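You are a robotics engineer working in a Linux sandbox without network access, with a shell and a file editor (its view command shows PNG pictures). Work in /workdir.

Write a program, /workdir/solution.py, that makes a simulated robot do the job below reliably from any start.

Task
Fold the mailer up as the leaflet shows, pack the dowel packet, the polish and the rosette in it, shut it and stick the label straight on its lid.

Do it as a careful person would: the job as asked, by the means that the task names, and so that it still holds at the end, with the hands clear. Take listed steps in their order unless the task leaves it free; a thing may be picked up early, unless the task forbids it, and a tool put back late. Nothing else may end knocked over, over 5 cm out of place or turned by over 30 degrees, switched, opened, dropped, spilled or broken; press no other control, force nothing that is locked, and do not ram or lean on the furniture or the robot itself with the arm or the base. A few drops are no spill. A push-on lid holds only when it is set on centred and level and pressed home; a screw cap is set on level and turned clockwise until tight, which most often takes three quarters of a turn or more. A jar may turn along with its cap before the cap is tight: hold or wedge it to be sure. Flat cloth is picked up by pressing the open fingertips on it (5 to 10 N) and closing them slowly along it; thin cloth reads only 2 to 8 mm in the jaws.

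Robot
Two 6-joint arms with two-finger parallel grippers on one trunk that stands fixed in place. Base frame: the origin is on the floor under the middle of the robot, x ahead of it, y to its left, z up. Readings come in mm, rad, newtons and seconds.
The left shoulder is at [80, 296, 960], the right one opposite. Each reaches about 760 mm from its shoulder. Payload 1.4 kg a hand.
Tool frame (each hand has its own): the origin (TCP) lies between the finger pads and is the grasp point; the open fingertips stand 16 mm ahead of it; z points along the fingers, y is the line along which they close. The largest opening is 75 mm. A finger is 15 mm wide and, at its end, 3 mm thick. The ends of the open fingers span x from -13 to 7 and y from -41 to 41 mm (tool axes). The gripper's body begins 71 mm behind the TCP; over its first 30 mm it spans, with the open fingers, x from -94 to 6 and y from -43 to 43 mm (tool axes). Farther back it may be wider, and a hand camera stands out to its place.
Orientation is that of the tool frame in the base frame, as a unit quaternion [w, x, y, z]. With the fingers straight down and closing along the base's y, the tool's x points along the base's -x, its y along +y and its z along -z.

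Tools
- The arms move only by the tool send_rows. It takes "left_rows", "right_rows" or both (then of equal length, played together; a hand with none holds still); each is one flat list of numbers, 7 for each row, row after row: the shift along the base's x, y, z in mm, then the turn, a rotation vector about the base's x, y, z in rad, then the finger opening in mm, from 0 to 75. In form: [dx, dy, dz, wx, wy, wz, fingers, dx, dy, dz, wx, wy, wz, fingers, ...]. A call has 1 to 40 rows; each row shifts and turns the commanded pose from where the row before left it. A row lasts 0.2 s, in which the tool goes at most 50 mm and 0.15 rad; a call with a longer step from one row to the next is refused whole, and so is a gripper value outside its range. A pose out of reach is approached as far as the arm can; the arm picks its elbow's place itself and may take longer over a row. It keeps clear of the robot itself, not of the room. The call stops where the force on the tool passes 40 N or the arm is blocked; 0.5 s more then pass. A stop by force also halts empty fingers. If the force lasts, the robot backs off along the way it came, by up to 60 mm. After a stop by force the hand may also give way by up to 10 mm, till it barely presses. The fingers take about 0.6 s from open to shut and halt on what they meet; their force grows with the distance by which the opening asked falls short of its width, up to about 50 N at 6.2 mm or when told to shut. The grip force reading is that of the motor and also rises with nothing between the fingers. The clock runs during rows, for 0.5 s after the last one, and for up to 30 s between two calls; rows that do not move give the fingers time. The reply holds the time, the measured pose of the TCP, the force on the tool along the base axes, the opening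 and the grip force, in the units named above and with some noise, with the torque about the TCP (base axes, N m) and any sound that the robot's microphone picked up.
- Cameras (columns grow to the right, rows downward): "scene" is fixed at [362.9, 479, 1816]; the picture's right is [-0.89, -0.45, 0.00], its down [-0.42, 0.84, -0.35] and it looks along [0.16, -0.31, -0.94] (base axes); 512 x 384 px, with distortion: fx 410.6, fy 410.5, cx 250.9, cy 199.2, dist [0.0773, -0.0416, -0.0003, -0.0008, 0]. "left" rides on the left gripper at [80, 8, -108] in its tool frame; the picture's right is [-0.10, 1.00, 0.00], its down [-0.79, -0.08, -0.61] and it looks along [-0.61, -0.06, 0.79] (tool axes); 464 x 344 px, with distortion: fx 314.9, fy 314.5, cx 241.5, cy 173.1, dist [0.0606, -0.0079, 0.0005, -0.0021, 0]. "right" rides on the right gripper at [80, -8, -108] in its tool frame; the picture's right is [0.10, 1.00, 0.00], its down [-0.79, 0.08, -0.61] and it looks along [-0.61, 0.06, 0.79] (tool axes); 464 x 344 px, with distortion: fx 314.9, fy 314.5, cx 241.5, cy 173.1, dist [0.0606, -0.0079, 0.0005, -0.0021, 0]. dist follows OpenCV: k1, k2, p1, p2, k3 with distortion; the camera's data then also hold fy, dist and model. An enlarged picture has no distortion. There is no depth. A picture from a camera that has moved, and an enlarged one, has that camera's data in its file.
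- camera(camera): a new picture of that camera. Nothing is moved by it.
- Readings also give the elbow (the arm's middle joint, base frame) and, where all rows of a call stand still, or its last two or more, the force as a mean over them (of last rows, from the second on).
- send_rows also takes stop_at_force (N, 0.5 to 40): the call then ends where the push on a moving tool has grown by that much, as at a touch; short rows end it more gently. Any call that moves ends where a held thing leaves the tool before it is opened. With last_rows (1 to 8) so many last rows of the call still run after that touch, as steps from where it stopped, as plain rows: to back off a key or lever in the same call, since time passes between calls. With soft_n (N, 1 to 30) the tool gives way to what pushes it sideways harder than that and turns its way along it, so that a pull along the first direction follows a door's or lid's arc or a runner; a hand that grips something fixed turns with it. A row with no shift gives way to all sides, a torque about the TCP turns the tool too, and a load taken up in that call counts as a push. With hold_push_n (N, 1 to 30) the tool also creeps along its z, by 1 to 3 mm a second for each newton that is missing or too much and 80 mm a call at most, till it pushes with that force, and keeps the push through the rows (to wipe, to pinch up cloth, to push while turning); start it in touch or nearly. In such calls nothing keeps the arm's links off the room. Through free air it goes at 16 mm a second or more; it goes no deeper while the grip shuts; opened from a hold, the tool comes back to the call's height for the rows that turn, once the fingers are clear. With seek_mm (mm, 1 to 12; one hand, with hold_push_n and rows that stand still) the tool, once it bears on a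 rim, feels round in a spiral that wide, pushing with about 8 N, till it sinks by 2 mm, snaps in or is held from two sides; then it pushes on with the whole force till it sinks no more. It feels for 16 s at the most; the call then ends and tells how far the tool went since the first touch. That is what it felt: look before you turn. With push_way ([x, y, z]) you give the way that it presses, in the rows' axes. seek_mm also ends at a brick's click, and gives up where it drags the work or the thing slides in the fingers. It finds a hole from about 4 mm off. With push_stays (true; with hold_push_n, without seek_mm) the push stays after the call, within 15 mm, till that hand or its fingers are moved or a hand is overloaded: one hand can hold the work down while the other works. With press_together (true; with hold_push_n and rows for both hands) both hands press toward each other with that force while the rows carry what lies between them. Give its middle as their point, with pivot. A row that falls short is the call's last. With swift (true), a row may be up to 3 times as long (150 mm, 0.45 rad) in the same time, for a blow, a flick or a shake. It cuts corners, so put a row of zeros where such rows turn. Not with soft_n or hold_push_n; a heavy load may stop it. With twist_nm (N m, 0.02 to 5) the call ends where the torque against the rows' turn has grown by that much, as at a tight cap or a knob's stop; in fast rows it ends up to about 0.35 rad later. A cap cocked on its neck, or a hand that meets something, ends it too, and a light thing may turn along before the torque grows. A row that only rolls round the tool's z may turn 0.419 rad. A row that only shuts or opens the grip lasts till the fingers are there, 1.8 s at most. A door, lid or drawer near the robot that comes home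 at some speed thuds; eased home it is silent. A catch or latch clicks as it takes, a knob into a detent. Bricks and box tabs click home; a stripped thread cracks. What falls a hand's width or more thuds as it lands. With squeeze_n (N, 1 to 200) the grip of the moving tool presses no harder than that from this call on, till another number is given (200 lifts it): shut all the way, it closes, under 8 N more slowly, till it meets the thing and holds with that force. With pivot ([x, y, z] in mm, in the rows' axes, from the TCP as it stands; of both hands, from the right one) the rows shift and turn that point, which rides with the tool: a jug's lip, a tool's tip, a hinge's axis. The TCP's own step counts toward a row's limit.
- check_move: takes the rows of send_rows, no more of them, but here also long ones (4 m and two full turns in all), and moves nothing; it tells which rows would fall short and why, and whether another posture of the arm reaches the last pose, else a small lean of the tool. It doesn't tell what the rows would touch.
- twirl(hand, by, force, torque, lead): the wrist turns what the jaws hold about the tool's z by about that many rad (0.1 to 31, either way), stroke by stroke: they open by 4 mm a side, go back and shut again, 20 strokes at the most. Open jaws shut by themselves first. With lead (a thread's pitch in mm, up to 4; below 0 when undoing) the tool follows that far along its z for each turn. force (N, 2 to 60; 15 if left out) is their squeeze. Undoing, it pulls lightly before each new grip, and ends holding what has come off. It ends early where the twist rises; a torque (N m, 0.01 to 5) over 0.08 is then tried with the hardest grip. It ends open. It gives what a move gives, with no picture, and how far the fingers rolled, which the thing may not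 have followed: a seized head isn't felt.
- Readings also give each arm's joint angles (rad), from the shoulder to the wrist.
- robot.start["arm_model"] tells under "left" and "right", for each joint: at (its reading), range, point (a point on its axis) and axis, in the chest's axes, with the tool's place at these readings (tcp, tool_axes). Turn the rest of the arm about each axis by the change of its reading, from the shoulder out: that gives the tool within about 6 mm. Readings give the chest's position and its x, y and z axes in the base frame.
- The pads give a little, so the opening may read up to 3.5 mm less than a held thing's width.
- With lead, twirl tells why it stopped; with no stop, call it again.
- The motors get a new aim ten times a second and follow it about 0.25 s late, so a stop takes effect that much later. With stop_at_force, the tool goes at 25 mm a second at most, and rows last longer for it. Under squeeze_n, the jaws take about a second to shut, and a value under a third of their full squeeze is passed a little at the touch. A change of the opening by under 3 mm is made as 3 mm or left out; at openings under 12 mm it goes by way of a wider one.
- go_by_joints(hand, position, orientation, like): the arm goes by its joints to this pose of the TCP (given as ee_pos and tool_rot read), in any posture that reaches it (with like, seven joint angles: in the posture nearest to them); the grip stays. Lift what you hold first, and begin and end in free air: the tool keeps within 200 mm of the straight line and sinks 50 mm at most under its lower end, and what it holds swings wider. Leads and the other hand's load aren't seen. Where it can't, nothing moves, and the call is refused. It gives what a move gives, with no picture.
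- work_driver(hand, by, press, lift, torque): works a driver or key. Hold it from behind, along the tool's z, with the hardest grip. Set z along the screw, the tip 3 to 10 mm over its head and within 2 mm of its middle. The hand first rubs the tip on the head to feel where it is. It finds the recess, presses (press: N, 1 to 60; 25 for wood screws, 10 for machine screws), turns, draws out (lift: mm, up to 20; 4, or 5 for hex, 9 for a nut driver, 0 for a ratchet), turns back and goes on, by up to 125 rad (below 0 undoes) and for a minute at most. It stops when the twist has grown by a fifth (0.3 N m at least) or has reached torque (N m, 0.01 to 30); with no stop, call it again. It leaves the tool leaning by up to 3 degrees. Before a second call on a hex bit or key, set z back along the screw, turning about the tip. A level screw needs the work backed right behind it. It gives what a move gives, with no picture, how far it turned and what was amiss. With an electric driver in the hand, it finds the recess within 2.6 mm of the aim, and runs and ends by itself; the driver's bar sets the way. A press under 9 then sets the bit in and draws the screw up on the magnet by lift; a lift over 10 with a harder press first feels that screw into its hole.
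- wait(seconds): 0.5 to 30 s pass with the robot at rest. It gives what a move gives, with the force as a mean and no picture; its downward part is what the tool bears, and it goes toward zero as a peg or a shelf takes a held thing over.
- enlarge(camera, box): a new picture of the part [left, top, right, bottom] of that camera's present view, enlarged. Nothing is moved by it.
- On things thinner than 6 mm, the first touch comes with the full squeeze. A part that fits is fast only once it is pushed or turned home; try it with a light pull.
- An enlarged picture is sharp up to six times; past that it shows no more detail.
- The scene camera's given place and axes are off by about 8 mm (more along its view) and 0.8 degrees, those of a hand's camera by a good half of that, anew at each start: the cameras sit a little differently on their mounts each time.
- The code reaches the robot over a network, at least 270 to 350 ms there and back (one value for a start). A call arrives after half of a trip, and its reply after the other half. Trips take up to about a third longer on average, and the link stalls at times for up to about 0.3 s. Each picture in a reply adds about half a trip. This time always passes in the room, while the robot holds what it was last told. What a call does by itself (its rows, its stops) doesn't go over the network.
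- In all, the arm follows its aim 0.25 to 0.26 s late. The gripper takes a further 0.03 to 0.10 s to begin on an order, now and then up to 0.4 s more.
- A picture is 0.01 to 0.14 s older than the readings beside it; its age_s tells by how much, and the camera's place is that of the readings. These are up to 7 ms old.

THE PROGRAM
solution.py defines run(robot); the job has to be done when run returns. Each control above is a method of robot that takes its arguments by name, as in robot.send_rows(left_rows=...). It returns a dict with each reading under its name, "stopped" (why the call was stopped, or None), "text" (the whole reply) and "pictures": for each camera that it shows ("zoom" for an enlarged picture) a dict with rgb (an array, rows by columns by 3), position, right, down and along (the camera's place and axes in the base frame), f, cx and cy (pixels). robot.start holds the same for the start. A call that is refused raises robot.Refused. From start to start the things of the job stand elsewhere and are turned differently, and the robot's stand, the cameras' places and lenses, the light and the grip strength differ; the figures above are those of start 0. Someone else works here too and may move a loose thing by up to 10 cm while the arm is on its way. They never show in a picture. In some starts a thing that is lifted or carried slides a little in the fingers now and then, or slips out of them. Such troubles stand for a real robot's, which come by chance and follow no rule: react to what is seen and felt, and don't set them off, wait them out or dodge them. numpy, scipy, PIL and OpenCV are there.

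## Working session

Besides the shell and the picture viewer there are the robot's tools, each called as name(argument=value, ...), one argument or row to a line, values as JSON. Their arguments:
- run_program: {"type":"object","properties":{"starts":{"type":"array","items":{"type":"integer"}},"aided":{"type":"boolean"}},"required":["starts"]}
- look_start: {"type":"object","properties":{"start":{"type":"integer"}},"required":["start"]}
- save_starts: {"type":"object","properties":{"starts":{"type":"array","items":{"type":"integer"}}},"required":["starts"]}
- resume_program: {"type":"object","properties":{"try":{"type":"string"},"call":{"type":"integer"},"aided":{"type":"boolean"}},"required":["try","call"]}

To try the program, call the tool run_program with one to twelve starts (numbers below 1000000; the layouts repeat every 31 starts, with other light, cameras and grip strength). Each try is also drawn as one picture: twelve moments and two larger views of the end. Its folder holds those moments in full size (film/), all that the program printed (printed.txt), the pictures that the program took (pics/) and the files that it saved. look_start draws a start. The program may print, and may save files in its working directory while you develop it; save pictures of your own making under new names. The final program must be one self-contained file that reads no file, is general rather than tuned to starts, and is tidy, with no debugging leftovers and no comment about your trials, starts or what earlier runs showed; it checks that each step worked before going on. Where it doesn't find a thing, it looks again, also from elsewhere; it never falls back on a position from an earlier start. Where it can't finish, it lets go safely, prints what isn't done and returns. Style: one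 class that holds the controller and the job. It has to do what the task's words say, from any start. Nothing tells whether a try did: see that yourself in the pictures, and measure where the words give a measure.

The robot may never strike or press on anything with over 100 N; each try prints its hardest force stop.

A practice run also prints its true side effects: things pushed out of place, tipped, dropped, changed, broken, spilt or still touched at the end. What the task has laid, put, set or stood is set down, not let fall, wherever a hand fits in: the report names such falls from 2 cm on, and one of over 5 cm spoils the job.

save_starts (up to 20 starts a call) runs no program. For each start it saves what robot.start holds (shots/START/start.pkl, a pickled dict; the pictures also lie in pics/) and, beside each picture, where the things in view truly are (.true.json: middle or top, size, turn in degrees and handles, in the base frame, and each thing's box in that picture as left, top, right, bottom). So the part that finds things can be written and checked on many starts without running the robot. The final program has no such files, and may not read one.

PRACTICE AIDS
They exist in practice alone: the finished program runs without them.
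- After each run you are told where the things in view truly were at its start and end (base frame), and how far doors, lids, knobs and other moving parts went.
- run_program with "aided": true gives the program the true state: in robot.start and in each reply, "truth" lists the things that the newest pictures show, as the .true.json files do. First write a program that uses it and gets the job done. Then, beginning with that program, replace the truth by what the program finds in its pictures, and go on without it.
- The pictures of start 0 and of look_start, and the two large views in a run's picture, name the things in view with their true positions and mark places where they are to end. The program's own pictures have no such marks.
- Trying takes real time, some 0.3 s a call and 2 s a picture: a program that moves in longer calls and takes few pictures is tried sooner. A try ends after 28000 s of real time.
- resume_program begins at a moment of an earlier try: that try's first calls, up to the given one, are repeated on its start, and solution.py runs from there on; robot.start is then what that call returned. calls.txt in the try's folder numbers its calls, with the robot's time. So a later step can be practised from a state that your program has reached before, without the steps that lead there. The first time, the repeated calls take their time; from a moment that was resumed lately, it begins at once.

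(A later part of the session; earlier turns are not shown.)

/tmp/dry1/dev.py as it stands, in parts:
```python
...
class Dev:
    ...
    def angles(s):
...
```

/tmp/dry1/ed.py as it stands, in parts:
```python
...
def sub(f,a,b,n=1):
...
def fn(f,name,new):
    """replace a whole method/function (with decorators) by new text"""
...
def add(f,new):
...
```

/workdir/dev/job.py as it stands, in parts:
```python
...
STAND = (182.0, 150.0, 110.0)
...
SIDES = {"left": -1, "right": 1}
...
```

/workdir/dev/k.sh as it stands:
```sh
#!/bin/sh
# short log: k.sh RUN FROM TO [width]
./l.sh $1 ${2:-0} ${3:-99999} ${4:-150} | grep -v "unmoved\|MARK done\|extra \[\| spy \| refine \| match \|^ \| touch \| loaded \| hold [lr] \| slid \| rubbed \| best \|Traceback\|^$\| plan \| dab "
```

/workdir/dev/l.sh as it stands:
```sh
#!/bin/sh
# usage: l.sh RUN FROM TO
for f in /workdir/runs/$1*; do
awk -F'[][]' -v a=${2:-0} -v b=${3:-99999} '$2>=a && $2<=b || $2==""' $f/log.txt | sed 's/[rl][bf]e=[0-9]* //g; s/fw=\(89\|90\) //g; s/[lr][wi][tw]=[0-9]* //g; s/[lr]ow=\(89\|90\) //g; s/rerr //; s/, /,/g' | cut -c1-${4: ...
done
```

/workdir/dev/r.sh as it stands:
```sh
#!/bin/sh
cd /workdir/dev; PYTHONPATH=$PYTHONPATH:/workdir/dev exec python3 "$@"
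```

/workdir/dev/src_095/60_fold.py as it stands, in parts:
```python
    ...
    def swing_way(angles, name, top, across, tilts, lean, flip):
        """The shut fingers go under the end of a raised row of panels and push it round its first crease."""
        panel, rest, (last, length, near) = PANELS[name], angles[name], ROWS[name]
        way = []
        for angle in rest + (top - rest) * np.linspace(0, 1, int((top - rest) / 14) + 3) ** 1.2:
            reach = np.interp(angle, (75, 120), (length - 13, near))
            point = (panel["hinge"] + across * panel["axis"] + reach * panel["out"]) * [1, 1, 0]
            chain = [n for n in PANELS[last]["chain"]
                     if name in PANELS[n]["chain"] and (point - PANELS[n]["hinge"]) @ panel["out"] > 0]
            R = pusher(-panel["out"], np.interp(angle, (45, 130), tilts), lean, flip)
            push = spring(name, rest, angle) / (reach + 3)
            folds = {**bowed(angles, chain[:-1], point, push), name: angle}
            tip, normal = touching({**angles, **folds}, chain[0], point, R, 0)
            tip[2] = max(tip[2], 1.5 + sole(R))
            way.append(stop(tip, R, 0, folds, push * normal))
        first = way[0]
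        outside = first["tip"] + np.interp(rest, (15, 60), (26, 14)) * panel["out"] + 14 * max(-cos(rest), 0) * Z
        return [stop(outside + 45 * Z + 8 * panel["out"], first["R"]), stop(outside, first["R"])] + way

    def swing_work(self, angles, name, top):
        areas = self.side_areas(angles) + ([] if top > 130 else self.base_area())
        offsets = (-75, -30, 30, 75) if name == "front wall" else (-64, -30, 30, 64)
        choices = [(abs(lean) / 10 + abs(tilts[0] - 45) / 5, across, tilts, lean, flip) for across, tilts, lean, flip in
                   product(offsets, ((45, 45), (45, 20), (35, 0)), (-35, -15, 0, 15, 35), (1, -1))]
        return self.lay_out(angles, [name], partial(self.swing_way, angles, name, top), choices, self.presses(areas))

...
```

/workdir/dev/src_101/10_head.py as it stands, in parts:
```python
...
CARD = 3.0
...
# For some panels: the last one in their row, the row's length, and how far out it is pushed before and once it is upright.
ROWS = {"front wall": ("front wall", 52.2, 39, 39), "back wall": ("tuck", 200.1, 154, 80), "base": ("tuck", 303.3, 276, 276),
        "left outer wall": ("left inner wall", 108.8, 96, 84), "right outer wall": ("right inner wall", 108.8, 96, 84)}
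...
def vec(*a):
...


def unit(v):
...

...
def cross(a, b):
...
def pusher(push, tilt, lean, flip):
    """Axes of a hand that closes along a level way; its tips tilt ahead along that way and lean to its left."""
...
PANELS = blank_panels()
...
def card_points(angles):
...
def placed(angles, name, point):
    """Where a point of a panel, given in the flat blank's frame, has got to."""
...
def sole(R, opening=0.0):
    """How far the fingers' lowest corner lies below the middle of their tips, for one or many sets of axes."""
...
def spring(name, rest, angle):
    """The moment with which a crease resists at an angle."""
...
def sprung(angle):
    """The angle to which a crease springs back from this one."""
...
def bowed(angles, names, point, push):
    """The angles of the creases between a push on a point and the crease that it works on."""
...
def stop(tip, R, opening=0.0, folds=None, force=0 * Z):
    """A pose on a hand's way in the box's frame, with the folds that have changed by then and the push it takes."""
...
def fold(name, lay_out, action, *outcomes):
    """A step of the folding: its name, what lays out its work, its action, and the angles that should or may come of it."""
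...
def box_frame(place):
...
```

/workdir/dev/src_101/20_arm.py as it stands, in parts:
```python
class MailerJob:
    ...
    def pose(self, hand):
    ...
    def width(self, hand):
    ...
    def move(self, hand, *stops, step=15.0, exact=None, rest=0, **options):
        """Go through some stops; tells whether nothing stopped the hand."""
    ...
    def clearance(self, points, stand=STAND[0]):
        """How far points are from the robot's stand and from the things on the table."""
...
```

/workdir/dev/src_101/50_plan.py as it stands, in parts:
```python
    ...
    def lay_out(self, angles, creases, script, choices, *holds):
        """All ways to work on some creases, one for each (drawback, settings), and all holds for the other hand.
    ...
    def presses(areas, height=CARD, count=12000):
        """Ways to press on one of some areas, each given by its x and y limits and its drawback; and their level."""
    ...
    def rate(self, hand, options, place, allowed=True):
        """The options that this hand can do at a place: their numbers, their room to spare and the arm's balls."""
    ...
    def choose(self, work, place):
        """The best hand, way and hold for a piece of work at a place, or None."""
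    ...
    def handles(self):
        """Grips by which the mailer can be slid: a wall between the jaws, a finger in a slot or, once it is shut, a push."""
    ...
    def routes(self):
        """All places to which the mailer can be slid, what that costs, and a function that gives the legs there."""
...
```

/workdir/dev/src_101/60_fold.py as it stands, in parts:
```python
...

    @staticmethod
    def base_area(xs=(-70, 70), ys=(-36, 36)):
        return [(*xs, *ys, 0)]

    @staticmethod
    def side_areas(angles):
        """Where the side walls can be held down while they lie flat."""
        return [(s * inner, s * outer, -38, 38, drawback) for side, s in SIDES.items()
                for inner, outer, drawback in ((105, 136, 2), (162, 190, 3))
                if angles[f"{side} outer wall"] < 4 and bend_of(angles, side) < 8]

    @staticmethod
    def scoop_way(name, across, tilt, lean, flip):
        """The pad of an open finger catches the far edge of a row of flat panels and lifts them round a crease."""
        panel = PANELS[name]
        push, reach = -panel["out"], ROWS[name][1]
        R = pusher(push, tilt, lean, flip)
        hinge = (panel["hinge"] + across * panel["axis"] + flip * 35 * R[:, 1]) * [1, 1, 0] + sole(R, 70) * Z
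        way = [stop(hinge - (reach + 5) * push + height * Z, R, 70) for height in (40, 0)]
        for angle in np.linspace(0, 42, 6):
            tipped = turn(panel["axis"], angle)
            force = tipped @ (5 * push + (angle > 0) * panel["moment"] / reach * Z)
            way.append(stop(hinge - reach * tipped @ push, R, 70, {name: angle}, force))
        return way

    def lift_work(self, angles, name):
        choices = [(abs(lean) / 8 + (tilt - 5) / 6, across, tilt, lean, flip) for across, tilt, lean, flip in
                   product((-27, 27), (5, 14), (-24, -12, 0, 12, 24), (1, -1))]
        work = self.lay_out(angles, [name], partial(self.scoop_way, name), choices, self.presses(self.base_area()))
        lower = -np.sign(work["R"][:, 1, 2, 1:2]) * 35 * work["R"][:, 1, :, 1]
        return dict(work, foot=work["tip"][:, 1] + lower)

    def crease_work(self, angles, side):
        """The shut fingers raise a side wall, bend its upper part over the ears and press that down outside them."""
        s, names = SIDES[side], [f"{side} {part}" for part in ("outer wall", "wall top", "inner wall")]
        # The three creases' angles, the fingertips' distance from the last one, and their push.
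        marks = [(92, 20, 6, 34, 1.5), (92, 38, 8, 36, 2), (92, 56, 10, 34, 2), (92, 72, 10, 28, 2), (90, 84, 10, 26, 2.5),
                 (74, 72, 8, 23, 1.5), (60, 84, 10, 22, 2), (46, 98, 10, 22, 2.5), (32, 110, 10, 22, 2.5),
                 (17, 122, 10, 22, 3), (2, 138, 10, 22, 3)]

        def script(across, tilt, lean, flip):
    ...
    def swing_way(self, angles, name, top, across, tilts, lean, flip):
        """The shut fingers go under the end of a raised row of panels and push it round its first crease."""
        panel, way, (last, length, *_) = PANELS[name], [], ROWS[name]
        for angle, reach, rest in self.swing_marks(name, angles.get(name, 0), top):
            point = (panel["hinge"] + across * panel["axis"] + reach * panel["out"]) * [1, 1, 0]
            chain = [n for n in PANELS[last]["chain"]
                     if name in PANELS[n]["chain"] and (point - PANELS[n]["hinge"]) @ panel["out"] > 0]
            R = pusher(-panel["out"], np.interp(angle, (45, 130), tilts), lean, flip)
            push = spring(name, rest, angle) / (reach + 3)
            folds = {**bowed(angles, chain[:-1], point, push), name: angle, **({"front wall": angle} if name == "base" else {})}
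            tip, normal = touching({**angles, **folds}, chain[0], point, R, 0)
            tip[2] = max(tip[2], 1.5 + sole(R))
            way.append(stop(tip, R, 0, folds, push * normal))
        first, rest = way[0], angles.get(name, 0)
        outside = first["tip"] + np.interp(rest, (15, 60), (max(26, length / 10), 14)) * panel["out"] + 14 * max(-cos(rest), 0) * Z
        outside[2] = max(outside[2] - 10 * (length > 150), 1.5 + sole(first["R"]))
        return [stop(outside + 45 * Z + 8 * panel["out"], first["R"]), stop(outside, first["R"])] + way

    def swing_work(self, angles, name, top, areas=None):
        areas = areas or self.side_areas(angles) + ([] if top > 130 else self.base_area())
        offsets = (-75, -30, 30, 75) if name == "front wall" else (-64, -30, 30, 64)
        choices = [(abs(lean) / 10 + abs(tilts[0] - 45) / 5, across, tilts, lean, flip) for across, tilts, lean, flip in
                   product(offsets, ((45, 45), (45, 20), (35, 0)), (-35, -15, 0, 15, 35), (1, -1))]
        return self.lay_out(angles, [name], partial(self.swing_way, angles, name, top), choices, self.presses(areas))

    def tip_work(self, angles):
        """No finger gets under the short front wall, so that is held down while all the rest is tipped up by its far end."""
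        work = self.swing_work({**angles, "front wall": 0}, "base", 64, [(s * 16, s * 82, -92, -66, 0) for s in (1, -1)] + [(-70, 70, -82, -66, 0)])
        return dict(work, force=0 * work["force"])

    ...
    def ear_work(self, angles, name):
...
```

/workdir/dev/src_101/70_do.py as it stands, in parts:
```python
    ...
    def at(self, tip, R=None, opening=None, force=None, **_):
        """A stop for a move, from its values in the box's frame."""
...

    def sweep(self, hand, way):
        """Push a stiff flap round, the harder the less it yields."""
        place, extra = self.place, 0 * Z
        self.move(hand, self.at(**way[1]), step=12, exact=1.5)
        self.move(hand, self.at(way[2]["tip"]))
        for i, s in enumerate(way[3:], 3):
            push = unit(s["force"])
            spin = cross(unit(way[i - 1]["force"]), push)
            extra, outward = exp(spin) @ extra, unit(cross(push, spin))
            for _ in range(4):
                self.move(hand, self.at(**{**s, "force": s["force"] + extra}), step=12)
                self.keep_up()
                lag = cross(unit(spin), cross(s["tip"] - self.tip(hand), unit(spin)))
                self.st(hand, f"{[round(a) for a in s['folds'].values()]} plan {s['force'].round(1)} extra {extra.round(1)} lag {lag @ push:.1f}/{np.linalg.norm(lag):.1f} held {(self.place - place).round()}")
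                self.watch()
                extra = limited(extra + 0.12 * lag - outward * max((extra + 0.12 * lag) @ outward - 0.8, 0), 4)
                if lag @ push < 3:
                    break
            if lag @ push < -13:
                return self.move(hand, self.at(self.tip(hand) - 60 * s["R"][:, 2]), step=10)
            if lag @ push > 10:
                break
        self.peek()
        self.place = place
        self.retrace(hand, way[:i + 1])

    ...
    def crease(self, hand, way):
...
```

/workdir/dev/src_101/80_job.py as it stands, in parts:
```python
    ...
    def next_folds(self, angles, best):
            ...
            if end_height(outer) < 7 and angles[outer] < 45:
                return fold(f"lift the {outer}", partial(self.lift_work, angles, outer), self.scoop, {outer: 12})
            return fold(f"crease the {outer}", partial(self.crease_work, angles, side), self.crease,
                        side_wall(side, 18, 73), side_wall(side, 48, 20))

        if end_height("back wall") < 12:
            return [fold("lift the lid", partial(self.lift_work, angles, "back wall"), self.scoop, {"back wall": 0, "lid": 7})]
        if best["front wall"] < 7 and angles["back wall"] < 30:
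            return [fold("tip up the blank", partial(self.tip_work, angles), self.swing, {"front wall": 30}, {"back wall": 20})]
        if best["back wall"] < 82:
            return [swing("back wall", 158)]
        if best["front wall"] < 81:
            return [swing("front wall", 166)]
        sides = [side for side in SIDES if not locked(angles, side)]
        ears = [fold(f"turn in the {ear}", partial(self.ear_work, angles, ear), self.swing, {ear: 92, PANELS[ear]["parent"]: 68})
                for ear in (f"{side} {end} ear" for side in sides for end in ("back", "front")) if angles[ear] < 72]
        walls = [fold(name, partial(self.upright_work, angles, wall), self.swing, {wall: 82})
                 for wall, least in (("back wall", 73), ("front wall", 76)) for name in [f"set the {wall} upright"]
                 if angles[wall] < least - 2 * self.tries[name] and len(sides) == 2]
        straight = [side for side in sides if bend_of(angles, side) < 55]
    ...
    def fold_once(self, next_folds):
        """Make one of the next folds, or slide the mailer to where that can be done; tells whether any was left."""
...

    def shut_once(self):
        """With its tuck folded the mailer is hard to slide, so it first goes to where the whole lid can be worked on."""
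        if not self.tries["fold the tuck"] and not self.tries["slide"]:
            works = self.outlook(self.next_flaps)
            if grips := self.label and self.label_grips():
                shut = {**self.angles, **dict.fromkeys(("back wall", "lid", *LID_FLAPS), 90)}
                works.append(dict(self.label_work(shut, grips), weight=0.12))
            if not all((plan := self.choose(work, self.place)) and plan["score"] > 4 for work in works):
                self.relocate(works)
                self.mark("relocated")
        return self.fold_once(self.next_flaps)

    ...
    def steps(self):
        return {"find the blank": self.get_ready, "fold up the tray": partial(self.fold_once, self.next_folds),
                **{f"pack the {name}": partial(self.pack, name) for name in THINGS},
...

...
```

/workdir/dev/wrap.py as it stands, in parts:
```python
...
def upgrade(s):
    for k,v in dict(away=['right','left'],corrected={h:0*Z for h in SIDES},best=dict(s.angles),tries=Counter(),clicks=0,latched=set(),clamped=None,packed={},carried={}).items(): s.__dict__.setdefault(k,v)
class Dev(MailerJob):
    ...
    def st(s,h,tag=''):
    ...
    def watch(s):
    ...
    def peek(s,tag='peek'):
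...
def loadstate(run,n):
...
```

```bash
cd /workdir/dev; awk '/def move\(/,/def go\(/' src/20_arm.py | head -150
```

```text
    def move(self, hand, *stops, step=15.0, exact=None, rest=0, **options):
        """Go through some stops; tells whether nothing stopped the hand."""
        before, error, plan = self.joints(hand), self.error(hand), self.track(hand, self.trace(hand, stops, step))
        free = self.play(hand, plan + plan[-1:] * (1 if exact else rest), **options)
        return free and (not exact or self.error(hand) < error + 11 and self.settle(hand, before, exact))

    def error(self, hand):
        (p, R), (goal, axes) = self.pose(hand), self.goal(hand)
        return np.linalg.norm(np.r_[p - goal, 50 * log(R @ axes.T)])

    def settle(self, hand, before, exact):
        """Correct a move till the tips are within so many mm of their goal; if they are held up, take that back."""
        friction, doubt, shift = self.friction[hand], self.doubt[hand].copy(), 0
        for again in (True, True, True, False):
            command = self.command[hand]
            self.learn_friction(hand, before)
            before, shift = self.joints(hand), shift + command - self.command[hand]
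            if self.error(hand) < (exact if again else exact + 3):
                return True
            if not again:
                self.friction[hand], self.doubt[hand], self.command[hand] = friction, doubt, self.command[hand] + shift
            if not self.play(hand, self.track(hand, [(self.aim[hand], self.grip[hand], None)])):
                break
        self.note("NOT SETTLED", hand, self.error(hand))
        return False

    def map_room(self, without=None):
        """Work out how far each place over the table is from all that stands on it, but for the mailer."""
        groups = [thing["points"] for name, thing in self.things.items() if name != without]
        index = np.round((np.concatenate([self.clutter, self.feeder, *groups]) - GRID[0, 0]) / (2 * CELL)).astype(int)
        free = np.ones((*GRID[::2, ::2].shape[:2], 64), bool)
        free[tuple(index[((index >= 0) & (index < free.shape)).all(1)].T)] = free[-1, -1, -1] = False
        self.room = 2 * CELL * distance_transform_edt(free).astype(np.float32) - 2

    def clearance(self, points, stand=STAND[0]):
        """How far points are from the robot's stand and from the things on the table."""
        x, y, z = np.moveaxis(points, -1, 0)
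        plate = np.hypot(np.maximum(x - stand, 0), np.maximum(z - 865, 0))
        feet = np.hypot(np.maximum(np.hypot(x - 60, np.abs(y) - 300) - 76, 0), np.maximum(z - 985, 0))
        index = np.moveaxis(points - GRID[0, 0], -1, 0) / (2 * CELL)
        return np.min([plate, feet, map_coordinates(self.room, index, order=1, mode="nearest")], 0)

    def gaps(self, balls, card=None, place=None, other=None, touch=0.0):
        """Each ball's distance from the table, the card, the robot's body, the other things and the other arm."""
        gap = np.hypot(np.maximum(balls[..., 2] - TABLE, 0), np.maximum(self.edge - balls[..., 0], 0))
        if card is not None:
            M, origin = box_frame(place)
            gap = np.minimum(gap, card.query((balls - origin) @ M, distance_upper_bound=100)[0] - CARD / 2)
        gap += touch
        gap[..., :UPPER_ARM] = np.minimum(gap[..., :UPPER_ARM], self.clearance(balls[..., :UPPER_ARM, :]))
        if other is not None:
            gap = np.minimum(gap, (cdist(balls.reshape(-1, 3), other) - RADII).min(1).reshape(gap.shape))
        return gap - RADII

    def surroundings(self, hand):
        other = self.balls(OTHER[hand], self.links(OTHER[hand]), self.width(OTHER[hand]))
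        card = None if self.place is None else cKDTree(card_points(self.angles))
        return card, self.place, other

    def free_route(self, hand, goal, opening, load, wanted):
        """Postures that lead to a goal round whatever is in the way: two trees grow toward each other."""
        start, around = self.aim[hand], self.surroundings(hand)
        low, high = self.chain[hand]["range"].T + [[0.1], [-0.1]]
        low[2] += 0.45

        def spare(q):
            return self.gaps(self.balls(hand, q, opening), *around) - load * (np.arange(len(RADII)) < 2)

        def advance(a, b):
            q = line(a, b, 0.035)
            needs = [np.minimum(gap + 40 * np.abs(q - end).max(1)[:, None], margin) for end, gap in ends]
            blocked = (spare(q) < np.minimum(*needs)).any(1)
            return np.r_[[a], q][blocked.argmax() * 3 // 4] if blocked.any() else b

        def backed(q, scatter):
            _, R, J = self.true_pose(hand, q)
            shift = self.rng.random(2) @ [Z, -R[:, 2]] + self.rng.normal(0, 0.25, 3)
            return q + scatter * np.clip(np.linalg.solve(J, np.r_[70 * shift, self.rng.normal(0, 0.06, 3)]), -0.6, 0.6)

        ends, trees = [(end, spare(end) - 1.5) for end in (start, goal)], ([[start]], [[goal]])
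        for i in range(900):
            margin = np.interp(i, (100, 500), (wanted, 11))
            if i % 4 < 2:
                tree = trees[1 - i % 2]
                target = backed(tree[self.rng.integers(len(tree))][-1], min(i, 1))
            else:
                target = start + (goal - start) * self.rng.random() + self.rng.normal((0, -0.4, 0, 0.25, 0, 0), 0.3)
            target, halves = np.clip(target, low, high), []
            for tree in trees[::1 if i % 2 else -1]:
                route = min(tree, key=lambda route: np.abs(route[-1] - target).sum())
                halves.append(route + [advance(route[-1], target)])
                target = halves[-1][-1]
                if np.abs(target - route[-1]).max() > 0.02:
                    tree.append(halves[-1])
            if np.array_equal(halves[0][-1], halves[1][-1]):
                route, short = (halves[0] + halves[1][-2::-1])[::1 if i % 2 else -1], [start]
                while len(route) > 1:
                    skip = next((n for n in range(len(route) - 1, 1, -1) if advance(route[0], route[n]) is route[n]), 1)
                    route = route[skip:]
                    short.append(route[0])
                return short
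        raise Failure(f"the {hand} arm finds no free way")

    def travel(self, hand, goal, opening=None, load=0.0):
        """Go by the joints through free air; a load reaches that far round the fingertips."""
        opening = self.grip[hand] if opening is None else opening
        for margin in (25, 45, 60):
            route = self.free_route(hand, goal, opening, load, margin)
            self.away = [other for other in self.away if other != hand] + [hand]
            path = [(q, opening, None) for a, b in zip(route, route[1:]) for q in line(a, b, 0.075)]
            plan, before = self.track(hand, path), self.joints(hand)
            empty = self.width(hand) < self.grip[hand] + 3
            if self.play(hand, plan + plan[-1:], **dict(squeeze_n=200) if empty else {}):
                return self.learn_friction(hand, before, 25)
        raise Failure(f"the {hand} arm met something on its way")

    def go(self, hand, tip, R, opening=None, load=0.0):
```

```bash
cd /workdir/dev; ./k.sh 101_start59 56 400 220 | cut -c1-200 | head -30; echo; ./k.sh 101_start37 190 260 220 | cut -c1-200 | head -24; sed -n 143,235p src/20_arm.py
```

```text
[79] seen [364.4,269.1,-172.2]  | true row=0 (([365.0,275.0,743.0],-172.0),([364.0,279.0,742.0],-172.0)) 1.5
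[79] MARK relocated t 270.3
[79] fold lift the lid 11.4
[93] up r tipM [34.2,149.6,132.0] err [7.2,-15.8,-7.8] 2.6 F [2.0,2.0,-1.2] g 69.9
[94] peek low=0 row=0 bw=4 l=0 | in ([365.0,275.0,743.0],-172.0)
[104] up r tipM [30.2,164.2,130.2] err [3.2,-1.3,-9.8] 1.3 F [1.9,5.2,-0.4] g 70.3
[105] peek low=0 row=0 bw=29 l=14 t=4 | in ([365.0,276.0,743.0],-172.0)
[114] seen [364.0,271.0,-172.3] fw=41 l=4 | true row=0 bw=8 lw=0 l=-1 t=0 (([365.0,276.0,746.0],-172.0),([364.0,280.0,745.0],-172.0)) 7.9
[114] MARK lift the lid t 388.6
[114] fold lift the lid 11.6
[129] up r tipM [33.6,155.7,135.4] err [6.6,-10.6,-10.2] 2.0 F [1.6,4.4,-0.9] g 69.9
[130] peek low=0 row=0 bw=36 l=11 t=2 | in ([364.0,277.0,743.0],-173.0)
[137] seen [364.0,271.2,-172.6] fw=19 bw=6 l=-1 low=6 | true row=0 bw=11 lw=0 l=-1 t=1 (([365.0,276.0,748.0],-173.0),([364.0,280.0,746.0],-173.0)) 7.9
[137] MARK lift the lid t 488.3
[137] fold raise the back wall None
[139] FAILURE there is no place at which the hands reach the mailer ['fold_once','relocate']
[140] seen [364.2,271.2,-172.7] fw=22 bw=7 l=-1 rbe=-9 low=5 | true row=0 (([365.0,276.0,748.0],-173.0),([364.0,280.0,746.0],-173.0)) 1.5
[140] fold raise the back wall None
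[141] FAILURE there is no place at which the hands reach the mailer ['fold_once','relocate']
[142] seen [364.1,271.2,-172.7] fw=23 bw=6 l=-1 rbe=-8 low=5 | true row=0 (([365.0,276.0,748.0],-173.0),([364.0,280.0,746.0],-173.0)) 1.5
[142] fold raise the back wall None
[143] FAILURE there is no place at which the hands reach the mailer ['fold_once','relocate']
[144] seen [364.2,271.2,-172.7] fw=24 bw=7 l=-1 rbe=-8 low=5 | true row=0 (([365.0,276.0,748.0],-173.0),([364.0,280.0,746.0],-173.0)) 1.6
[144] fold raise the back wall None
[145] FAILURE there is no place at which the hands reach the mailer ['fold_once','relocate']
[146] seen [364.1,271.1,-172.6] fw=24 bw=7 l=-1 rbe=-8 low=5 | true row=0 (([365.0,276.0,748.0],-173.0),([364.0,280.0,746.0],-173.0)) 1.5
[146] fold raise the back wall None
[147] FAILURE there is no place at which the hands reach the mailer ['fold_once','relocate']
[148] seen [364.1,271.2,-172.7] fw=25 bw=7 l=-1 rbe=-8 low=5 | true row=0 (([365.0,276.0,748.0],-173.0),([364.0,280.0,746.0],-173.0)) 1.4
[148] fold raise the back wall None

[200] peek fw=144 lfe=-16 bw=81 l=26 t=0 | in ([492.0,199.0,743.0],12.0)
[206] seen [500.5,198.7,11.5] fw=83 bw=83 l=26 | true (([492.0,199.0,743.0],12.0),([493.0,196.0,742.0],12.0)) 1.0
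[206] MARK raise the front wall t 661.4
[206] fold turn in the left back ear None
[206] fold turn in the left front ear None
[206] fold turn in the right back ear None
[206] fold turn in the right front ear None
[207] FAILURE there is no place at which the hands reach the mailer ['fold_once','relocate']
[208] seen [500.5,198.6,11.5] fw=83 bw=83 l=26 rfe=-4 | true (([492.0,199.0,743.0],12.0),([493.0,196.0,742.0],12.0)) 0.8
[208] fold turn in the left back ear None
[208] fold turn in the left front ear None
[208] fold turn in the right back ear None
[208] fold turn in the right front ear None
[209] FAILURE there is no place at which the hands reach the mailer ['fold_once','relocate']
[210] seen [500.5,198.6,11.5] fw=83 bw=83 l=26 rfe=-4 | true (([492.0,199.0,743.0],12.0),([493.0,196.0,742.0],12.0)) 0.7
[210] fold turn in the left back ear None
[210] fold turn in the left front ear None
[210] fold turn in the right back ear None
[210] fold turn in the right front ear None
[211] FAILURE there is no place at which the hands reach the mailer ['fold_once','relocate']
[212] seen [500.5,198.6,11.5] fw=83 bw=83 l=26 rfe=-4 | true (([492.0,199.0,743.0],12.0),([493.0,196.0,742.0],12.0)) 0.7
[212] fold turn in the left back ear None
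[212] fold turn in the left front ear None
[212] fold turn in the right back ear None
    def call(self, name, **args):
        try:
            reply = getattr(self.robot, name)(**args)
        except self.robot.Refused as refusal:
            self.aim = {hand: self.links(hand) for hand in SIDES}
            raise Failure(f"the robot refused a call ({refusal})") from None
        if "left_ee_pos" in reply:
            self.now = reply
            self.clicks += "click" in reply["text"]
        return reply

    def play(self, hand, plan, **options):
        """Send a list of (commanded joint angles, opening); tells whether the hand got to its end."""
        for first in range(0, len(plan), 40):
            commands, openings = zip((self.command[hand], None), *plan[first:first + 40])
            poses = [self.forward(hand, command)[:2] for command in commands]
            rows = [float(value) for (p0, R0), (p1, R1), opening in zip(poses, poses[1:], openings[1:])
                    for value in (*(p1 - p0), *log(R1 @ R0.T), opening)]
            reply = self.call("send_rows", **{hand + "_rows": rows}, **options)
            self.command[hand], self.grip[hand] = commands[-1], openings[-1]
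            if reply["stopped"]:
                # A stop makes both arms slack, so one that was pressing has to press again.
                other = OTHER[hand]
                command, aim = self.command[other], self.aim[other]
                self.resync(hand)
                self.resync(other)
                if np.abs(command - aim).max() > 0.07:
                    self.aim[other] = aim
                    self.play(other, [(q, self.grip[other]) for q in np.linspace(self.command[other], command, 10)[1:]])
                return False
            if short := re.search(r"out of reach.*?row (\d+).*?short by ([\d.]+) mm", reply["text"]):
                row = int(short[1])
                share = min(float(short[2]) / (np.linalg.norm(poses[row][0] - poses[row - 1][0]) + 0.1), 1)
                self.resync(hand)
                self.command[hand] = commands[row] + (commands[row - 1] - commands[row]) * share
                return False
        return True

    def resync(self, hand):
        self.command[hand], self.aim[hand] = self.joints(hand), self.links(hand)
        self.doubt[hand][:6, :6] += np.diag((4 * DOUBT[:6]) ** 2)

    def burden(self, hand, q):
        """How the joints' friction scales with the weight that they bear in a posture."""
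        return np.r_[1, (0.05, 0.6, 0.85) + np.abs(levers(*self.forward(hand, q))) / (400, 700, 330), 1, 1]

    def track(self, hand, path):
        """Commands that take the joints along (angles, opening, force), ahead of their friction, and ease out."""
        plan, last, at = [], self.command[hand], self.links(hand)
        lead = np.clip((last - at) / (self.friction[hand] * self.burden(hand, at) + PLAY), -1, 1)
        for q, grip, force in path:
            friction, moves = self.friction[hand] * self.burden(hand, q), np.abs(q - at) > DEADBAND
            self.way[hand] = np.where(moves, np.sign(q - at), self.way[hand])
            lead, at = np.where(moves, self.way[hand], lead), np.where(moves, q, at)
            steps = [at + lead * (friction + PLAY)]
            if force is not None:
                J = self.true_pose(hand, q)[2][:3]
                give = J.T @ force / STIFFNESS
                give += np.where(np.abs(q - self.aim[hand]) > 4e-4, lead, np.tanh(give / 0.005)) * (friction + PLAY)
                steps = [q + give * MOST_LAG / max(np.linalg.norm(J @ give), MOST_LAG)]
            if not plan and np.abs(steps[0] - q + self.aim[hand] - last).max() > 0.01:
                steps.insert(0, steps[0] - q + self.aim[hand])
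            for step in steps:
                (p0, R0), (p1, R1) = self.forward(hand, last)[:2], self.forward(hand, step)[:2]
                n = int(max(np.linalg.norm(p1 - p0) / 46, np.linalg.norm(log(R1 @ R0.T)) / 0.135)) + 1
                plan += [(last + (step - last) * (i + 1) / n, grip) for i in range(n)]
                last = step
            self.aim[hand] = q
        before = plan[-2][0] if len(plan) > 1 else self.command[hand]
        return plan[:-1] + [(before + share * (last - before), plan[-1][1]) for share in (0.55, 0.85, 1, 1)]

    def learn_friction(self, hand, before, most=np.inf):
        """After a move through free air, the joints' lags show their friction and where the command truly stands.

        If the hand ends more than so many mm off its goal, it is the command that is in doubt."""
        if np.linalg.norm(self.pose(hand)[0] - self.goal(hand)[0]) > most:
            self.doubt[hand][:6, :6] += np.diag((10 * DOUBT[:6]) ** 2)
        q, way = self.joints(hand), self.way[hand]
        burden, inverse = way * self.burden(hand, q), np.linalg.inv(self.true_pose(hand, q)[2])
        surplus = self.command[hand] - q - burden * self.friction[hand]
        k = (np.abs(q - before) > 0.002) | (way * surplus > 0)
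        H, P = np.c_[inverse, np.diag(burden)][k], self.doubt[hand] + np.diag(DRIFT ** 2)
        noise = inverse[k] * (DOUBT[:6] / 3) ** 2 @ inverse[k].T + 0.0025 ** 2 * np.eye(k.sum())
        gain = P @ H.T @ np.linalg.inv(H @ P @ H.T + noise)
        change = gain @ surplus[k]
        self.command[hand], self.doubt[hand] = self.command[hand] - inverse @ change[:6], P - gain @ H @ P
        self.friction[hand] = np.clip(self.friction[hand] + change[6:], 0.4 * FRICTION, 2 * FRICTION)

    def trace(self, hand, stops, step):
        """Joint path along straight lines through stops of (tip, axes, opening, force); None keeps a value."""
        q, grip, path = self.aim[hand], self.grip[hand], []
        p0, R0 = self.goal(hand)
        for stop in stops:
```

```bash
cd /workdir/dev; cat > /tmp/p1.py <<'EOF'
from ed import *
fn('60_fold.py','tip_work','''    @staticmethod
    def tug_way(angles, name, top, across, first, lag, lean, flip):
        """The jaws straddle the tuck's end, lift it till it lies along them, pinch it and pull all up round a crease."""
        panel, rest, chain = PANELS[name], angles.get(name, 0), PANELS["lid"]["chain"]
        chain, lever = chain[:chain.index(name) + 1], 204 - panel["hinge"][1]

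        def pinched(folds, slope, opening=0.0, push=0.0):
            folds = {**folds, "tuck": slope - sum({**angles, **folds}[n] for n in chain), **{"front wall": folds[n] for n in {"base"} & set(folds)}}
            R, tip = pusher(-Y, 90 - slope, lean, flip), placed({**angles, **folds}, "tuck", vec(across, 226, CARD / 2))
            outward = unit((tip - panel["hinge"]) * [0, 1, 1])
            return stop(tip + flip * opening / 2 * R[:, 1], R, opening, folds, push * cross(X, outward) + 1.5 * (push > 0) * outward)

        spare = first - sum(angles.get(n, 0) for n in chain)
        lifted = {n: angles.get(n, 0) + share * spare for n, share in zip(chain, np.add.reduceat([0.5, 0.3, 0.2], range(len(chain))))}
        way = [pinched(lifted, first, 24), pinched(lifted, first)]
        for angle in np.linspace(lifted[name], top, 6)[1:]:
            push = spring(name, rest, angle) / lever
            folds = {**bowed(angles, chain[:-1], 204 * Y, push), name: angle}
            way.append(pinched(folds, max(first, sum(folds.values()) - lag), 0, push))
        eased = {**{n: angles[n] for n in chain[:-1]}, name: max(sprung(top), rest)}
        way.append(pinched(eased, max(first, sum(eased.values()) - lag)))
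        R, end = way[0]["R"], placed(angles, "tuck", vec(across, 251.7, 0)) + 30 * flip * way[0]["R"][:, 1]
        low = max(end[2] - 26, 1.5 + sole(R, 60)) - end[2]
        entry = [stop(end + vec(0, y, z), R, 60) for y, z in ((24, 35), (14, low), (-20, low))]
        return entry + way + [{**way[-1], "opening": 50, "tip": way[-1]["tip"] - 45 * way[-1]["R"][:, 2]}]

    def tug_work(self, angles, name, top, areas):
        choices = [(abs(lean) / 10 + abs(first - 42) / 5 + (lag - 6) / 8 + abs(across) / 30, across, first, lag, lean, flip)
                   for across, first, lag, lean, flip in
                   product((-36, 0, 36), (34, 42, 52), (6, 20), (-35, -15, 0, 15, 35), (1, -1))]
        return self.lay_out(angles, [name], partial(self.tug_way, angles, name, top), choices, self.presses(areas))

    def tip_work(self, angles):
        """No finger gets under the short front wall, so that is held down while all the rest is tipped up by its far end."""
        work = self.tug_work({**angles, "front wall": 0}, "base", 64, [(-82, 82, -82, -66, 0)])
        return dict(work, force=0 * work["force"])

    def rear_work(self, angles):
        """A mere push under the lid may fold that instead of a back wall that has not been creased yet."""
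        return self.tug_work(angles, "back wall", 72, self.side_areas(angles) + self.base_area())
''')
sub('60_fold.py','''folds = {**bowed(angles, chain[:-1], point, push), name: angle, **({"front wall": angle} if name == "base" else {})}''','''folds = {**bowed(angles, chain[:-1], point, push), name: angle}''')
sub('60_fold.py','''    def swing_work(self, angles, name, top, areas=None):
        areas = areas or self.side_areas(angles) + ([] if top > 130 else self.base_area())''','''    def swing_work(self, angles, name, top):
        areas = self.side_areas(angles) + ([] if top > 130 else self.base_area())''')
sub('10_head.py',''' "base": ("tuck", 303.3, 276, 276),''','')
sub('70_do.py','''    def sweep(self, hand, way):''','''    def tug(self, hand, way):
        self.move(hand, self.at(**way[1]), step=12, exact=1.5)
        self.move(hand, *(self.at(**s) for s in way[2:4]), step=10, exact=2)
        self.st(hand, "lifted")
        self.watch()
        self.move(hand, self.at(**way[4]), step=4, rest=3)
        self.st(hand, "pinched")
        self.watch()
        if self.width(hand) > 0.8:
            for s in way[5:-2]:
                self.move(hand, self.at(**s), step=10)
                self.st(hand, f"{[round(a) for a in s['folds'].values()]} plan {s['force'].round(1)}")
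                self.watch()
            self.tipped |= self.width(hand) > 0.8
            self.peek()
            self.move(hand, *(self.at(**{**s, "force": None}) for s in (way[-4], way[-2])), step=10)
        tip, R = self.pose(hand)
        self.move(hand, (None, None, 50), rest=1)
        self.move(hand, (tip - 45 * R[:, 2],))

    def sweep(self, hand, way):''')
sub('80_job.py','''partial(self.tip_work, angles), self.swing, {"front wall": 30}, {"back wall": 20})]
        if best["back wall"] < 82:''','''partial(self.tip_work, angles), self.tug, {"front wall": 30}, {"back wall": 20})]
        if best["back wall"] < 26:
            return [fold("pull up the back wall", partial(self.rear_work, angles), self.tug, {"back wall": 36})]
        if best["back wall"] < 77:''')
sub('80_job.py','''if best["front wall"] < 81:''','''if best["front wall"] < 78:''')
sub('80_job.py','''    def shut_once(self):''','''    def fold_tray(self):
        """A blank that rocks on its back wall's crease only looks as if its front wall had been raised."""
        self.angles["front wall"] *= self.tipped
        return self.fold_once(self.next_folds)

    def shut_once(self):''')
sub('80_job.py','''partial(self.fold_once, self.next_folds),''','''self.fold_tray,''')
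EOF
python3 /tmp/p1.py; sed -n 1,32p src/20_arm.py; sed -i "s/clicks=0,latched/clicks=0,tipped=s.angles['front wall']>10,latched/" wrap.py
```

```text
class MailerJob:
    """The controller of both arms, and the job."""

    def __init__(self, robot):
        self.robot = robot
        self.now = robot.start
        self.lens = robot.start["pictures"]
        self.rng = np.random.default_rng(0)
        self.chain, self.mount, self.fix, self.apex = {}, {}, {}, {}
        self.aim, self.command, self.friction, self.doubt, self.way, self.grip = {}, {}, {}, {}, {}, {}
        self.scene_fix, self.corrected = np.zeros(6), {hand: 0 * Z for hand in SIDES}
        self.sightings, self.away = [], list(SIDES)
        self.place, self.angles = None, dict.fromkeys(NAMES[1:], 0.0)
        self.best, self.tries, self.clicks = dict(self.angles), Counter(), 0
        self.edge, self.end, self.clutter, self.things = 0.0, -1000.0, np.zeros((0, 3)), {}
        self.latched, self.clamped = set(), None
        self.label, self.feeder, self.packed, self.carried = None, np.zeros((0, 3)), {}, {}
        self.map_room()
        for hand in SIDES:
            self.chain[hand] = self.read_chain(robot.start["arm_model"][hand])
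            self.fix[hand] = np.zeros(len(ARM_ERRORS))
            self.chain[hand]["zero"] += self.chain[hand]["at"] - self.solve(hand, *self.true_pose(
                hand, self.chain[hand]["at"])[:2])[0]
            self.fix[hand] = ARM_USUAL.copy()
            self.aim[hand], self.command[hand] = self.joints(hand), self.joints(hand)
            self.friction[hand], self.doubt[hand], self.way[hand] = FRICTION.copy(), np.diag(DOUBT ** 2), np.zeros(6)
            self.grip[hand] = 75.0
            p, R = self.forward(hand, self.aim[hand])[:2]
            self.mount[hand] = R.T @ (self.lens[hand]["position"] - p), R.T @ camera_axes(self.lens[hand])

    # ---------------------------------------------------------------- kinematics
```

```bash
cd /workdir/dev; cat > /tmp/p1.py <<'EOF'
from ed import *
sub('20_arm.py','self.latched, self.clamped = set(), None','self.tipped, self.latched, self.clamped = False, set(), None')
sub('60_fold.py','spare = first - sum(angles.get(n, 0) for n in chain)','spare = max(first - sum(angles.get(n, 0) for n in chain), 0)')
EOF
python3 /tmp/p1.py; sh build.sh; cat > /tmp/x.py <<'EOF'
from wrap import *
s=loadstate('101_start37',206)
print(s.place,s.edge,{k:round(v) for k,v in s.angles.items() if abs(v)>1})
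hs=s.handles();print(len(hs),[ (h['tip'].round().tolist(),h['R'][:,2].round(1).tolist()) for h in hs])
t=time.time();places,costs,leg=s.routes();print(len(places),time.time()-t)
M,o=box_frame(s.place);card=card_points(s.angles)
print(s.clearance(card@M.T+o,STAND[1]).min(), len(s.clutter), s.clutter.min(0),s.clutter.max(0))
s=loadstate('101_start53',97)
for w in (s.tip_work(s.angles),s.rear_work(s.angles)):
    p=s.choose(w,s.place);print(p['score'],p['settings'],p['hand'],p['hold'][0]['tip'],p['press'])
    for x in p['way']: print(x['tip'].round(),x['R'][:,2].round(2),x['opening'],{k:round(v) for k,v in x['folds'].items()},x['force'].round(1))
EOF
./r.sh /tmp/x.py
```

```text
[500.49399564 198.70206427  11.53582581] 358.0 {'front wall': 83, 'back wall': 83, 'lid': 26, 'right front ear': 3, 'right wall top': 10}
18 [([-30.0, -57.0, 37.0], [0.0, 0.0, -1.0]), ([27.0, -57.0, 37.0], [-0.4, 0.0, -0.9]), ([-27.0, -57.0, 37.0], [0.4, 0.0, -0.9]), ([24.0, -57.0, 39.0], [-0.7, 0.0, -0.7]), ([-24.0, -57.0, 39.0], [0.7, 0.0, -0.7]), ([-30.0, -57.0, 37.0], [0.0, 0.0, -1.0]), ([27.0, -57.0, 37.0], [-0.4, 0.0, -0.9]), ([-27.0, -57.0, 37.0], [0.4, 0.0, -0.9]), ([24.0, -57.0, 39.0], [-0.7, 0.0, -0.7]), ([-24.0, -57.0, 39.0], [0.7, 0.0, -0.7]), ([0.0, 16.0, 179.0], [0.0, 0.3, -0.9]), ([0.0, 16.0, 179.0], [0.0, 0.3, -0.9]), ([-15.0, 16.0, 179.0], [-0.5, 0.3, -0.8]), ([-15.0, 16.0, 179.0], [-0.5, 0.3, -0.8]), ([15.0, 16.0, 179.0], [0.5, 0.3, -0.8]), ([15.0, 16.0, 179.0], [0.5, 0.3, -0.8]), ([-28.0, 16.0, 179.0], [-0.8, 0.2, -0.5]), ([28.0, 16.0, 179.0], [0.8, 0.2, -0.5])]
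12982 2.376530170440674
128.95518493652344 15468 [ 540. -200.  750.] [ 996.  748. 1125.]Traceback (most recent call last):
  File "/tmp/x.py", line 10, in <module>
    p=s.choose(w,s.place);print(p['score'],p['settings'],p['hand'],p['hold'][0]['tip'],p['press'])
                                ~^^^^^^^^^
TypeError: 'NoneType' object is not subscriptable
```

```bash
cd /workdir/dev; cat > /tmp/x.py <<'EOF'
from wrap import *
s=loadstate('101_start37',206)
for e in ('left back ear','left front ear','right back ear','right front ear'):
    w=s.ear_work(s.angles,e);print(e,len(w['tip']),w['cost'].min(),len(w['holds']['tip']),np.unique(w['holds']['tip'][:,0,0]//30*30,return_counts=True))
    for h in SIDES: print(h,len(s.rate(h,w,s.place)[0]),len(s.rate(h,w['holds'],s.place)[0]))
print(s.side_areas(s.angles))
s=loadstate('101_start53',97)
for w in (s.tip_work(s.angles),s.rear_work(s.angles)):
    print(len(w['holds']['tip']),w['cost'].min())
    for h in SIDES: print(h,len(s.rate(h,w,s.place)[0]),len(s.rate(h,w['holds'],s.place)[0]))
    for x in w['ways'][85]: print(x['tip'].round(),x['R'][:,2].round(2),x['opening'],{k:round(v) for k,v in x['folds'].items()},x['force'].round(1))
    print(w['settings'][85])
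EOF
./r.sh /tmp/x.py; ./l.sh 101_start37 206 208 | cut -c1-200
```

```text
left back ear 160 0.0 1084 (array([-210., -180., -150., -120.]), array([298, 703,  63,  20]))
left 4 26
right 0 26
left front ear 160 0.0 1250 (array([-210., -180., -150., -120.,    0.,   60.]), array([346, 820,  70,  11,   2,   1]))
left 20 17
right 15 12
right back ear 160 0.0 1175 (array([-210., -180., -150., -120.]), array([298, 701, 120,  56]))
left 0 49
right 0 42
right front ear 160 0.0 1395 (array([-210., -180., -150., -120.,  -60.,    0.]), array([344, 825, 154,  69,   2,   1]))
left 0 61
right 0 50
[(-105, -136, -38, 38, 2), (-162, -190, -38, 38, 3)]
1400 0.0
left 12 308
right 0 0
[  0. 253.  88.] [ 0.   -0.74 -0.67] 60 {} [0. 0. 0.]
[  0. 243.  27.] [ 0.   -0.74 -0.67] 60 {} [0. 0. 0.]
[  0. 209.  27.] [ 0.   -0.74 -0.67] 60 {} [0. 0. 0.]
[  0. 184. 116.] [ 0.   -0.74 -0.67] 24 {'lid': 27, 'back wall': 9, 'base': 6, 'tuck': 0, 'front wall': 6} [0. 0. 0.]
[  0. 192. 107.] [ 0.   -0.74 -0.67] 0.0 {'lid': 27, 'back wall': 9, 'base': 6, 'tuck': 0, 'front wall': 6} [0. 0. 0.]
[  0. 178. 144.] [ 0.   -0.74 -0.67] 0 {'lid': 21, 'back wall': 9, 'base': 18, 'tuck': -6, 'front wall': 18} [0.  1.  1.3]
[  0. 144. 187.] [ 0.  -0.6 -0.8] 0 {'lid': 21, 'back wall': 9, 'base': 29, 'tuck': -6, 'front wall': 29} [0.  0.7 1.4]
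[  0. 103. 223.] [ 0.   -0.43 -0.9 ] 0 {'lid': 21, 'back wall': 9, 'base': 41, 'tuck': -6, 'front wall': 41} [0.  0.4 1.5]
[  0.  55. 250.] [ 0.   -0.24 -0.97] 0 {'lid': 21, 'back wall': 9, 'base': 52, 'tuck': -6, 'front wall': 52} [0.  0.1 1.6]
[  0.   3. 266.] [ 0.   -0.04 -1.  ] 0 {'lid': 21, 'back wall': 9, 'base': 64, 'tuck': -6, 'front wall': 64} [ 0.  -0.2  1.6]
[  0. 169. 168.] [ 0.   -0.74 -0.67] 0.0 {'lid': 12, 'back wall': 0, 'base': 32, 'tuck': -2, 'front wall': 32} [0. 0. 0.]
[  0. 202. 198.] [ 0.   -0.74 -0.67] 50 {'lid': 12, 'back wall': 0, 'base': 32, 'tuck': -2, 'front wall': 32} [0. 0. 0.]
(0.0, 0, 42, 6, 0, -1)
1400 0.0
left 12 279
right 1 5
[  0. 253.  88.] [ 0.   -0.74 -0.67] 60 {} [0. 0. 0.]
[  0. 243.  27.] [ 0.   -0.74 -0.67] 60 {} [0. 0. 0.]
[  0. 209.  27.] [ 0.   -0.74 -0.67] 60 {} [0. 0. 0.]
[  0. 185. 105.] [ 0.   -0.74 -0.67] 24 {'lid': 27, 'back wall': 15, 'tuck': 0} [0. 0. 0.]
[  0. 193.  96.] [ 0.   -0.74 -0.67] 0.0 {'lid': 27, 'back wall': 15, 'tuck': 0} [0. 0. 0.]
[  0. 173. 121.] [ 0.   -0.68 -0.74] 0 {'lid': 27, 'back wall': 26, 'tuck': -6} [0.  0.5 1.7]
[  0. 147. 143.] [ 0.   -0.52 -0.85] 0 {'lid': 27, 'back wall': 38, 'tuck': -6} [0.  0.1 1.7]
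[  0. 117. 159.] [ 0.   -0.34 -0.94] 0 {'lid': 27, 'back wall': 49, 'tuck': -6} [ 0.  -0.2  1.7]
[  0.  85. 169.] [ 0.   -0.15 -0.99] 0 {'lid': 27, 'back wall': 61, 'tuck': -6} [ 0.  -0.6  1.6]
[  0.  51. 172.] [ 0.    0.05 -1.  ] 0 {'lid': 27, 'back wall': 72, 'tuck': -6} [ 0.  -0.9  1.5]
[  0. 175. 124.] [ 0.   -0.73 -0.68] 0.0 {'lid': 12, 'back wall': 37, 'tuck': -6} [0. 0. 0.]
[  0. 208. 155.] [ 0.   -0.73 -0.68] 50 {'lid': 12, 'back wall': 37, 'tuck': -6} [0. 0. 0.]
(0.0, 0, 42, 6, 0, -1)
[206] match 1 86.0 378.1 []
[206] seen [500.5,198.7,11.5] fw=83 bw=83 l=26 | true (([492.0,199.0,743.0],12.0),([493.0,196.0,742.0],12.0)) 1.0
[206] MARK raise the front wall t 661.4
[206] fold turn in the left back ear None
[206] fold turn in the left front ear None
[206] fold turn in the right back ear None
[206] fold turn in the right front ear None
[207] best -inf 6 120
[207] FAILURE there is no place at which the hands reach the mailer ['fold_once','relocate']
[208] match 1 88.8 388.8 []
[208] seen [500.5,198.6,11.5] fw=83 bw=83 l=26 rfe=-4 | true (([492.0,199.0,743.0],12.0),([493.0,196.0,742.0],12.0)) 0.8
[208] fold turn in the left back ear None
[208] fold turn in the left front ear None
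[208] fold turn in the right back ear None
[208] fold turn in the right front ear None
  File "/workdir/dev/wrap.py",line 88,in go_on
    s.persist(step);s.mark('STEP '+name)
    ~~~~~~~~~^^^^^^
  File "/workdir/dev/job.py",line 2708,in persist
    raise failure
  File "/workdir/dev/job.py",line 2702,in persist
    if not step():
           ~~~~^^
  File "/workdir/dev/job.py",line 2562,in fold_once
    self.relocate(self.outlook(next_folds))
    ~~~~~~~~~~~~~^^^^^^^^^^^^^^^^^^^^^^^^^^
  File "/workdir/dev/job.py",line 2523,in relocate
    raise Failure("there is no place at which the hands reach the mailer")
job.Failure: there is no place at which the hands reach the mailer
```

```bash
cd /workdir/runs; for r in 095* 098* 099* 100* 101*; do [ -f $r/log.txt ] || continue; awk -v r=$r '/ seen /{s=$0} /MARK lift the lid/{a=s} /MARK tip up/{sub(/.*\| true/,"",a); sub(/\(\(.*/,"",a); b=s; sub(/\(\(.*/,"",b); sub(/.*seen \[[^]]*\]/,"",b); print r, a, "=>", b}' $r/log.txt; done | sed 's/ [lr]\(w\|ow\|iw\|wt\|be\|fe\)=-\?[0-9]*//g; s/ t=-\?[0-9]//g' | awk '{$1=substr($1,10)}1' | tr -s ' ' | paste -sd';' | fold -w 220
```

```text
39 bw=6 l=-1 => fw=26 bw=6 l=-1 | true bw=8 l=0;45 l=10 => bw=-10 l=24 | true l=10;45 l=10 => bw=-10 l=23 | true l=10;45 l=10 => bw=-11 l=25 | true l=10;46 l=12 => fw=12 bw=-2 l=13 | true l=12 bw=-1;58 bw=4 l=8 => fw=21 
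bw=5 l=14 | true bw=5 l=11;36 l=10 => fw=25 l=15 | true l=14 bw=1;37 l=11 => fw=21 l=17 | true bw=0 l=15;41 l=10 => fw=22 l=14 | true bw=0 l=13;51 l=10 => fw=19 l=15 | true bw=0 l=14;53 l=10 => fw=20 l=15 | true bw=0 l=1
4;54 bw=1 l=10 => fw=15 bw=2 l=17 | true bw=3 l=14;57 l=10 => fw=4 l=12 | true bw=-1 l=11;59 bw=6 l=6 => fw=11 bw=5 l=10 | true bw=7 l=8;60 l=11 => fw=15 bw=1 l=16 | true bw=0 l=15;62 l=10 => fw=23 l=15 | true bw=0 l=14;
63 l=11 => fw=22 l=15 | true bw=0 l=15;64 bw=2 l=8 => fw=22 l=14 | true bw=3 l=12;36 l=10 => fw=22 l=15 | true l=13 bw=0;37 l=11 => fw=18 l=17 | true bw=0 l=15;51 l=11 => fw=18 l=16 | true bw=0 l=15;53 l=10 => fw=21 l=16
 | true bw=0 l=14;54 bw=3 l=10 => fw=22 bw=4 l=14 | true bw=4 l=13;59 bw=5 l=6 => fw=26 l=14 | true bw=6 l=8;61 l=11 => fw=21 l=16 | true bw=0 l=15;65 l=10 => fw=20 l=14 | true bw=0 l=14;66 l=11 => fw=5 l=10 | true bw=-1
 l=11;69 bw=4 l=8 => fw=26 bw=5 l=14 | true bw=6 l=10;71 bw=3 l=8 => fw=28 l=12 | true bw=3 l=10;74 l=10 => fw=12 l=16 | true fw=11 bw=0 l=14;36 l=9 bw=1 => fw=38 bw=2 l=14 | true l=13 bw=3 fw=20;37 bw=0 l=10 => fw=22 l=
16 | true bw=1 l=14;51 l=11 => fw=17 l=19 | true bw=1 l=15;53 l=11 => fw=18 l=17 | true bw=0 l=15;54 bw=2 l=10 => fw=27 l=14 | true bw=3 l=13;61 l=11 => fw=23 l=16 | true bw=0 l=15;65 l=11 => fw=19 l=16 | true bw=0 l=15;
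66 l=11 => fw=18 l=15 | true bw=0 l=15;69 bw=2 l=9 => fw=22 l=15 | true bw=4 l=12;74 l=10 => fw=22 l=15 | true bw=0 l=13
```

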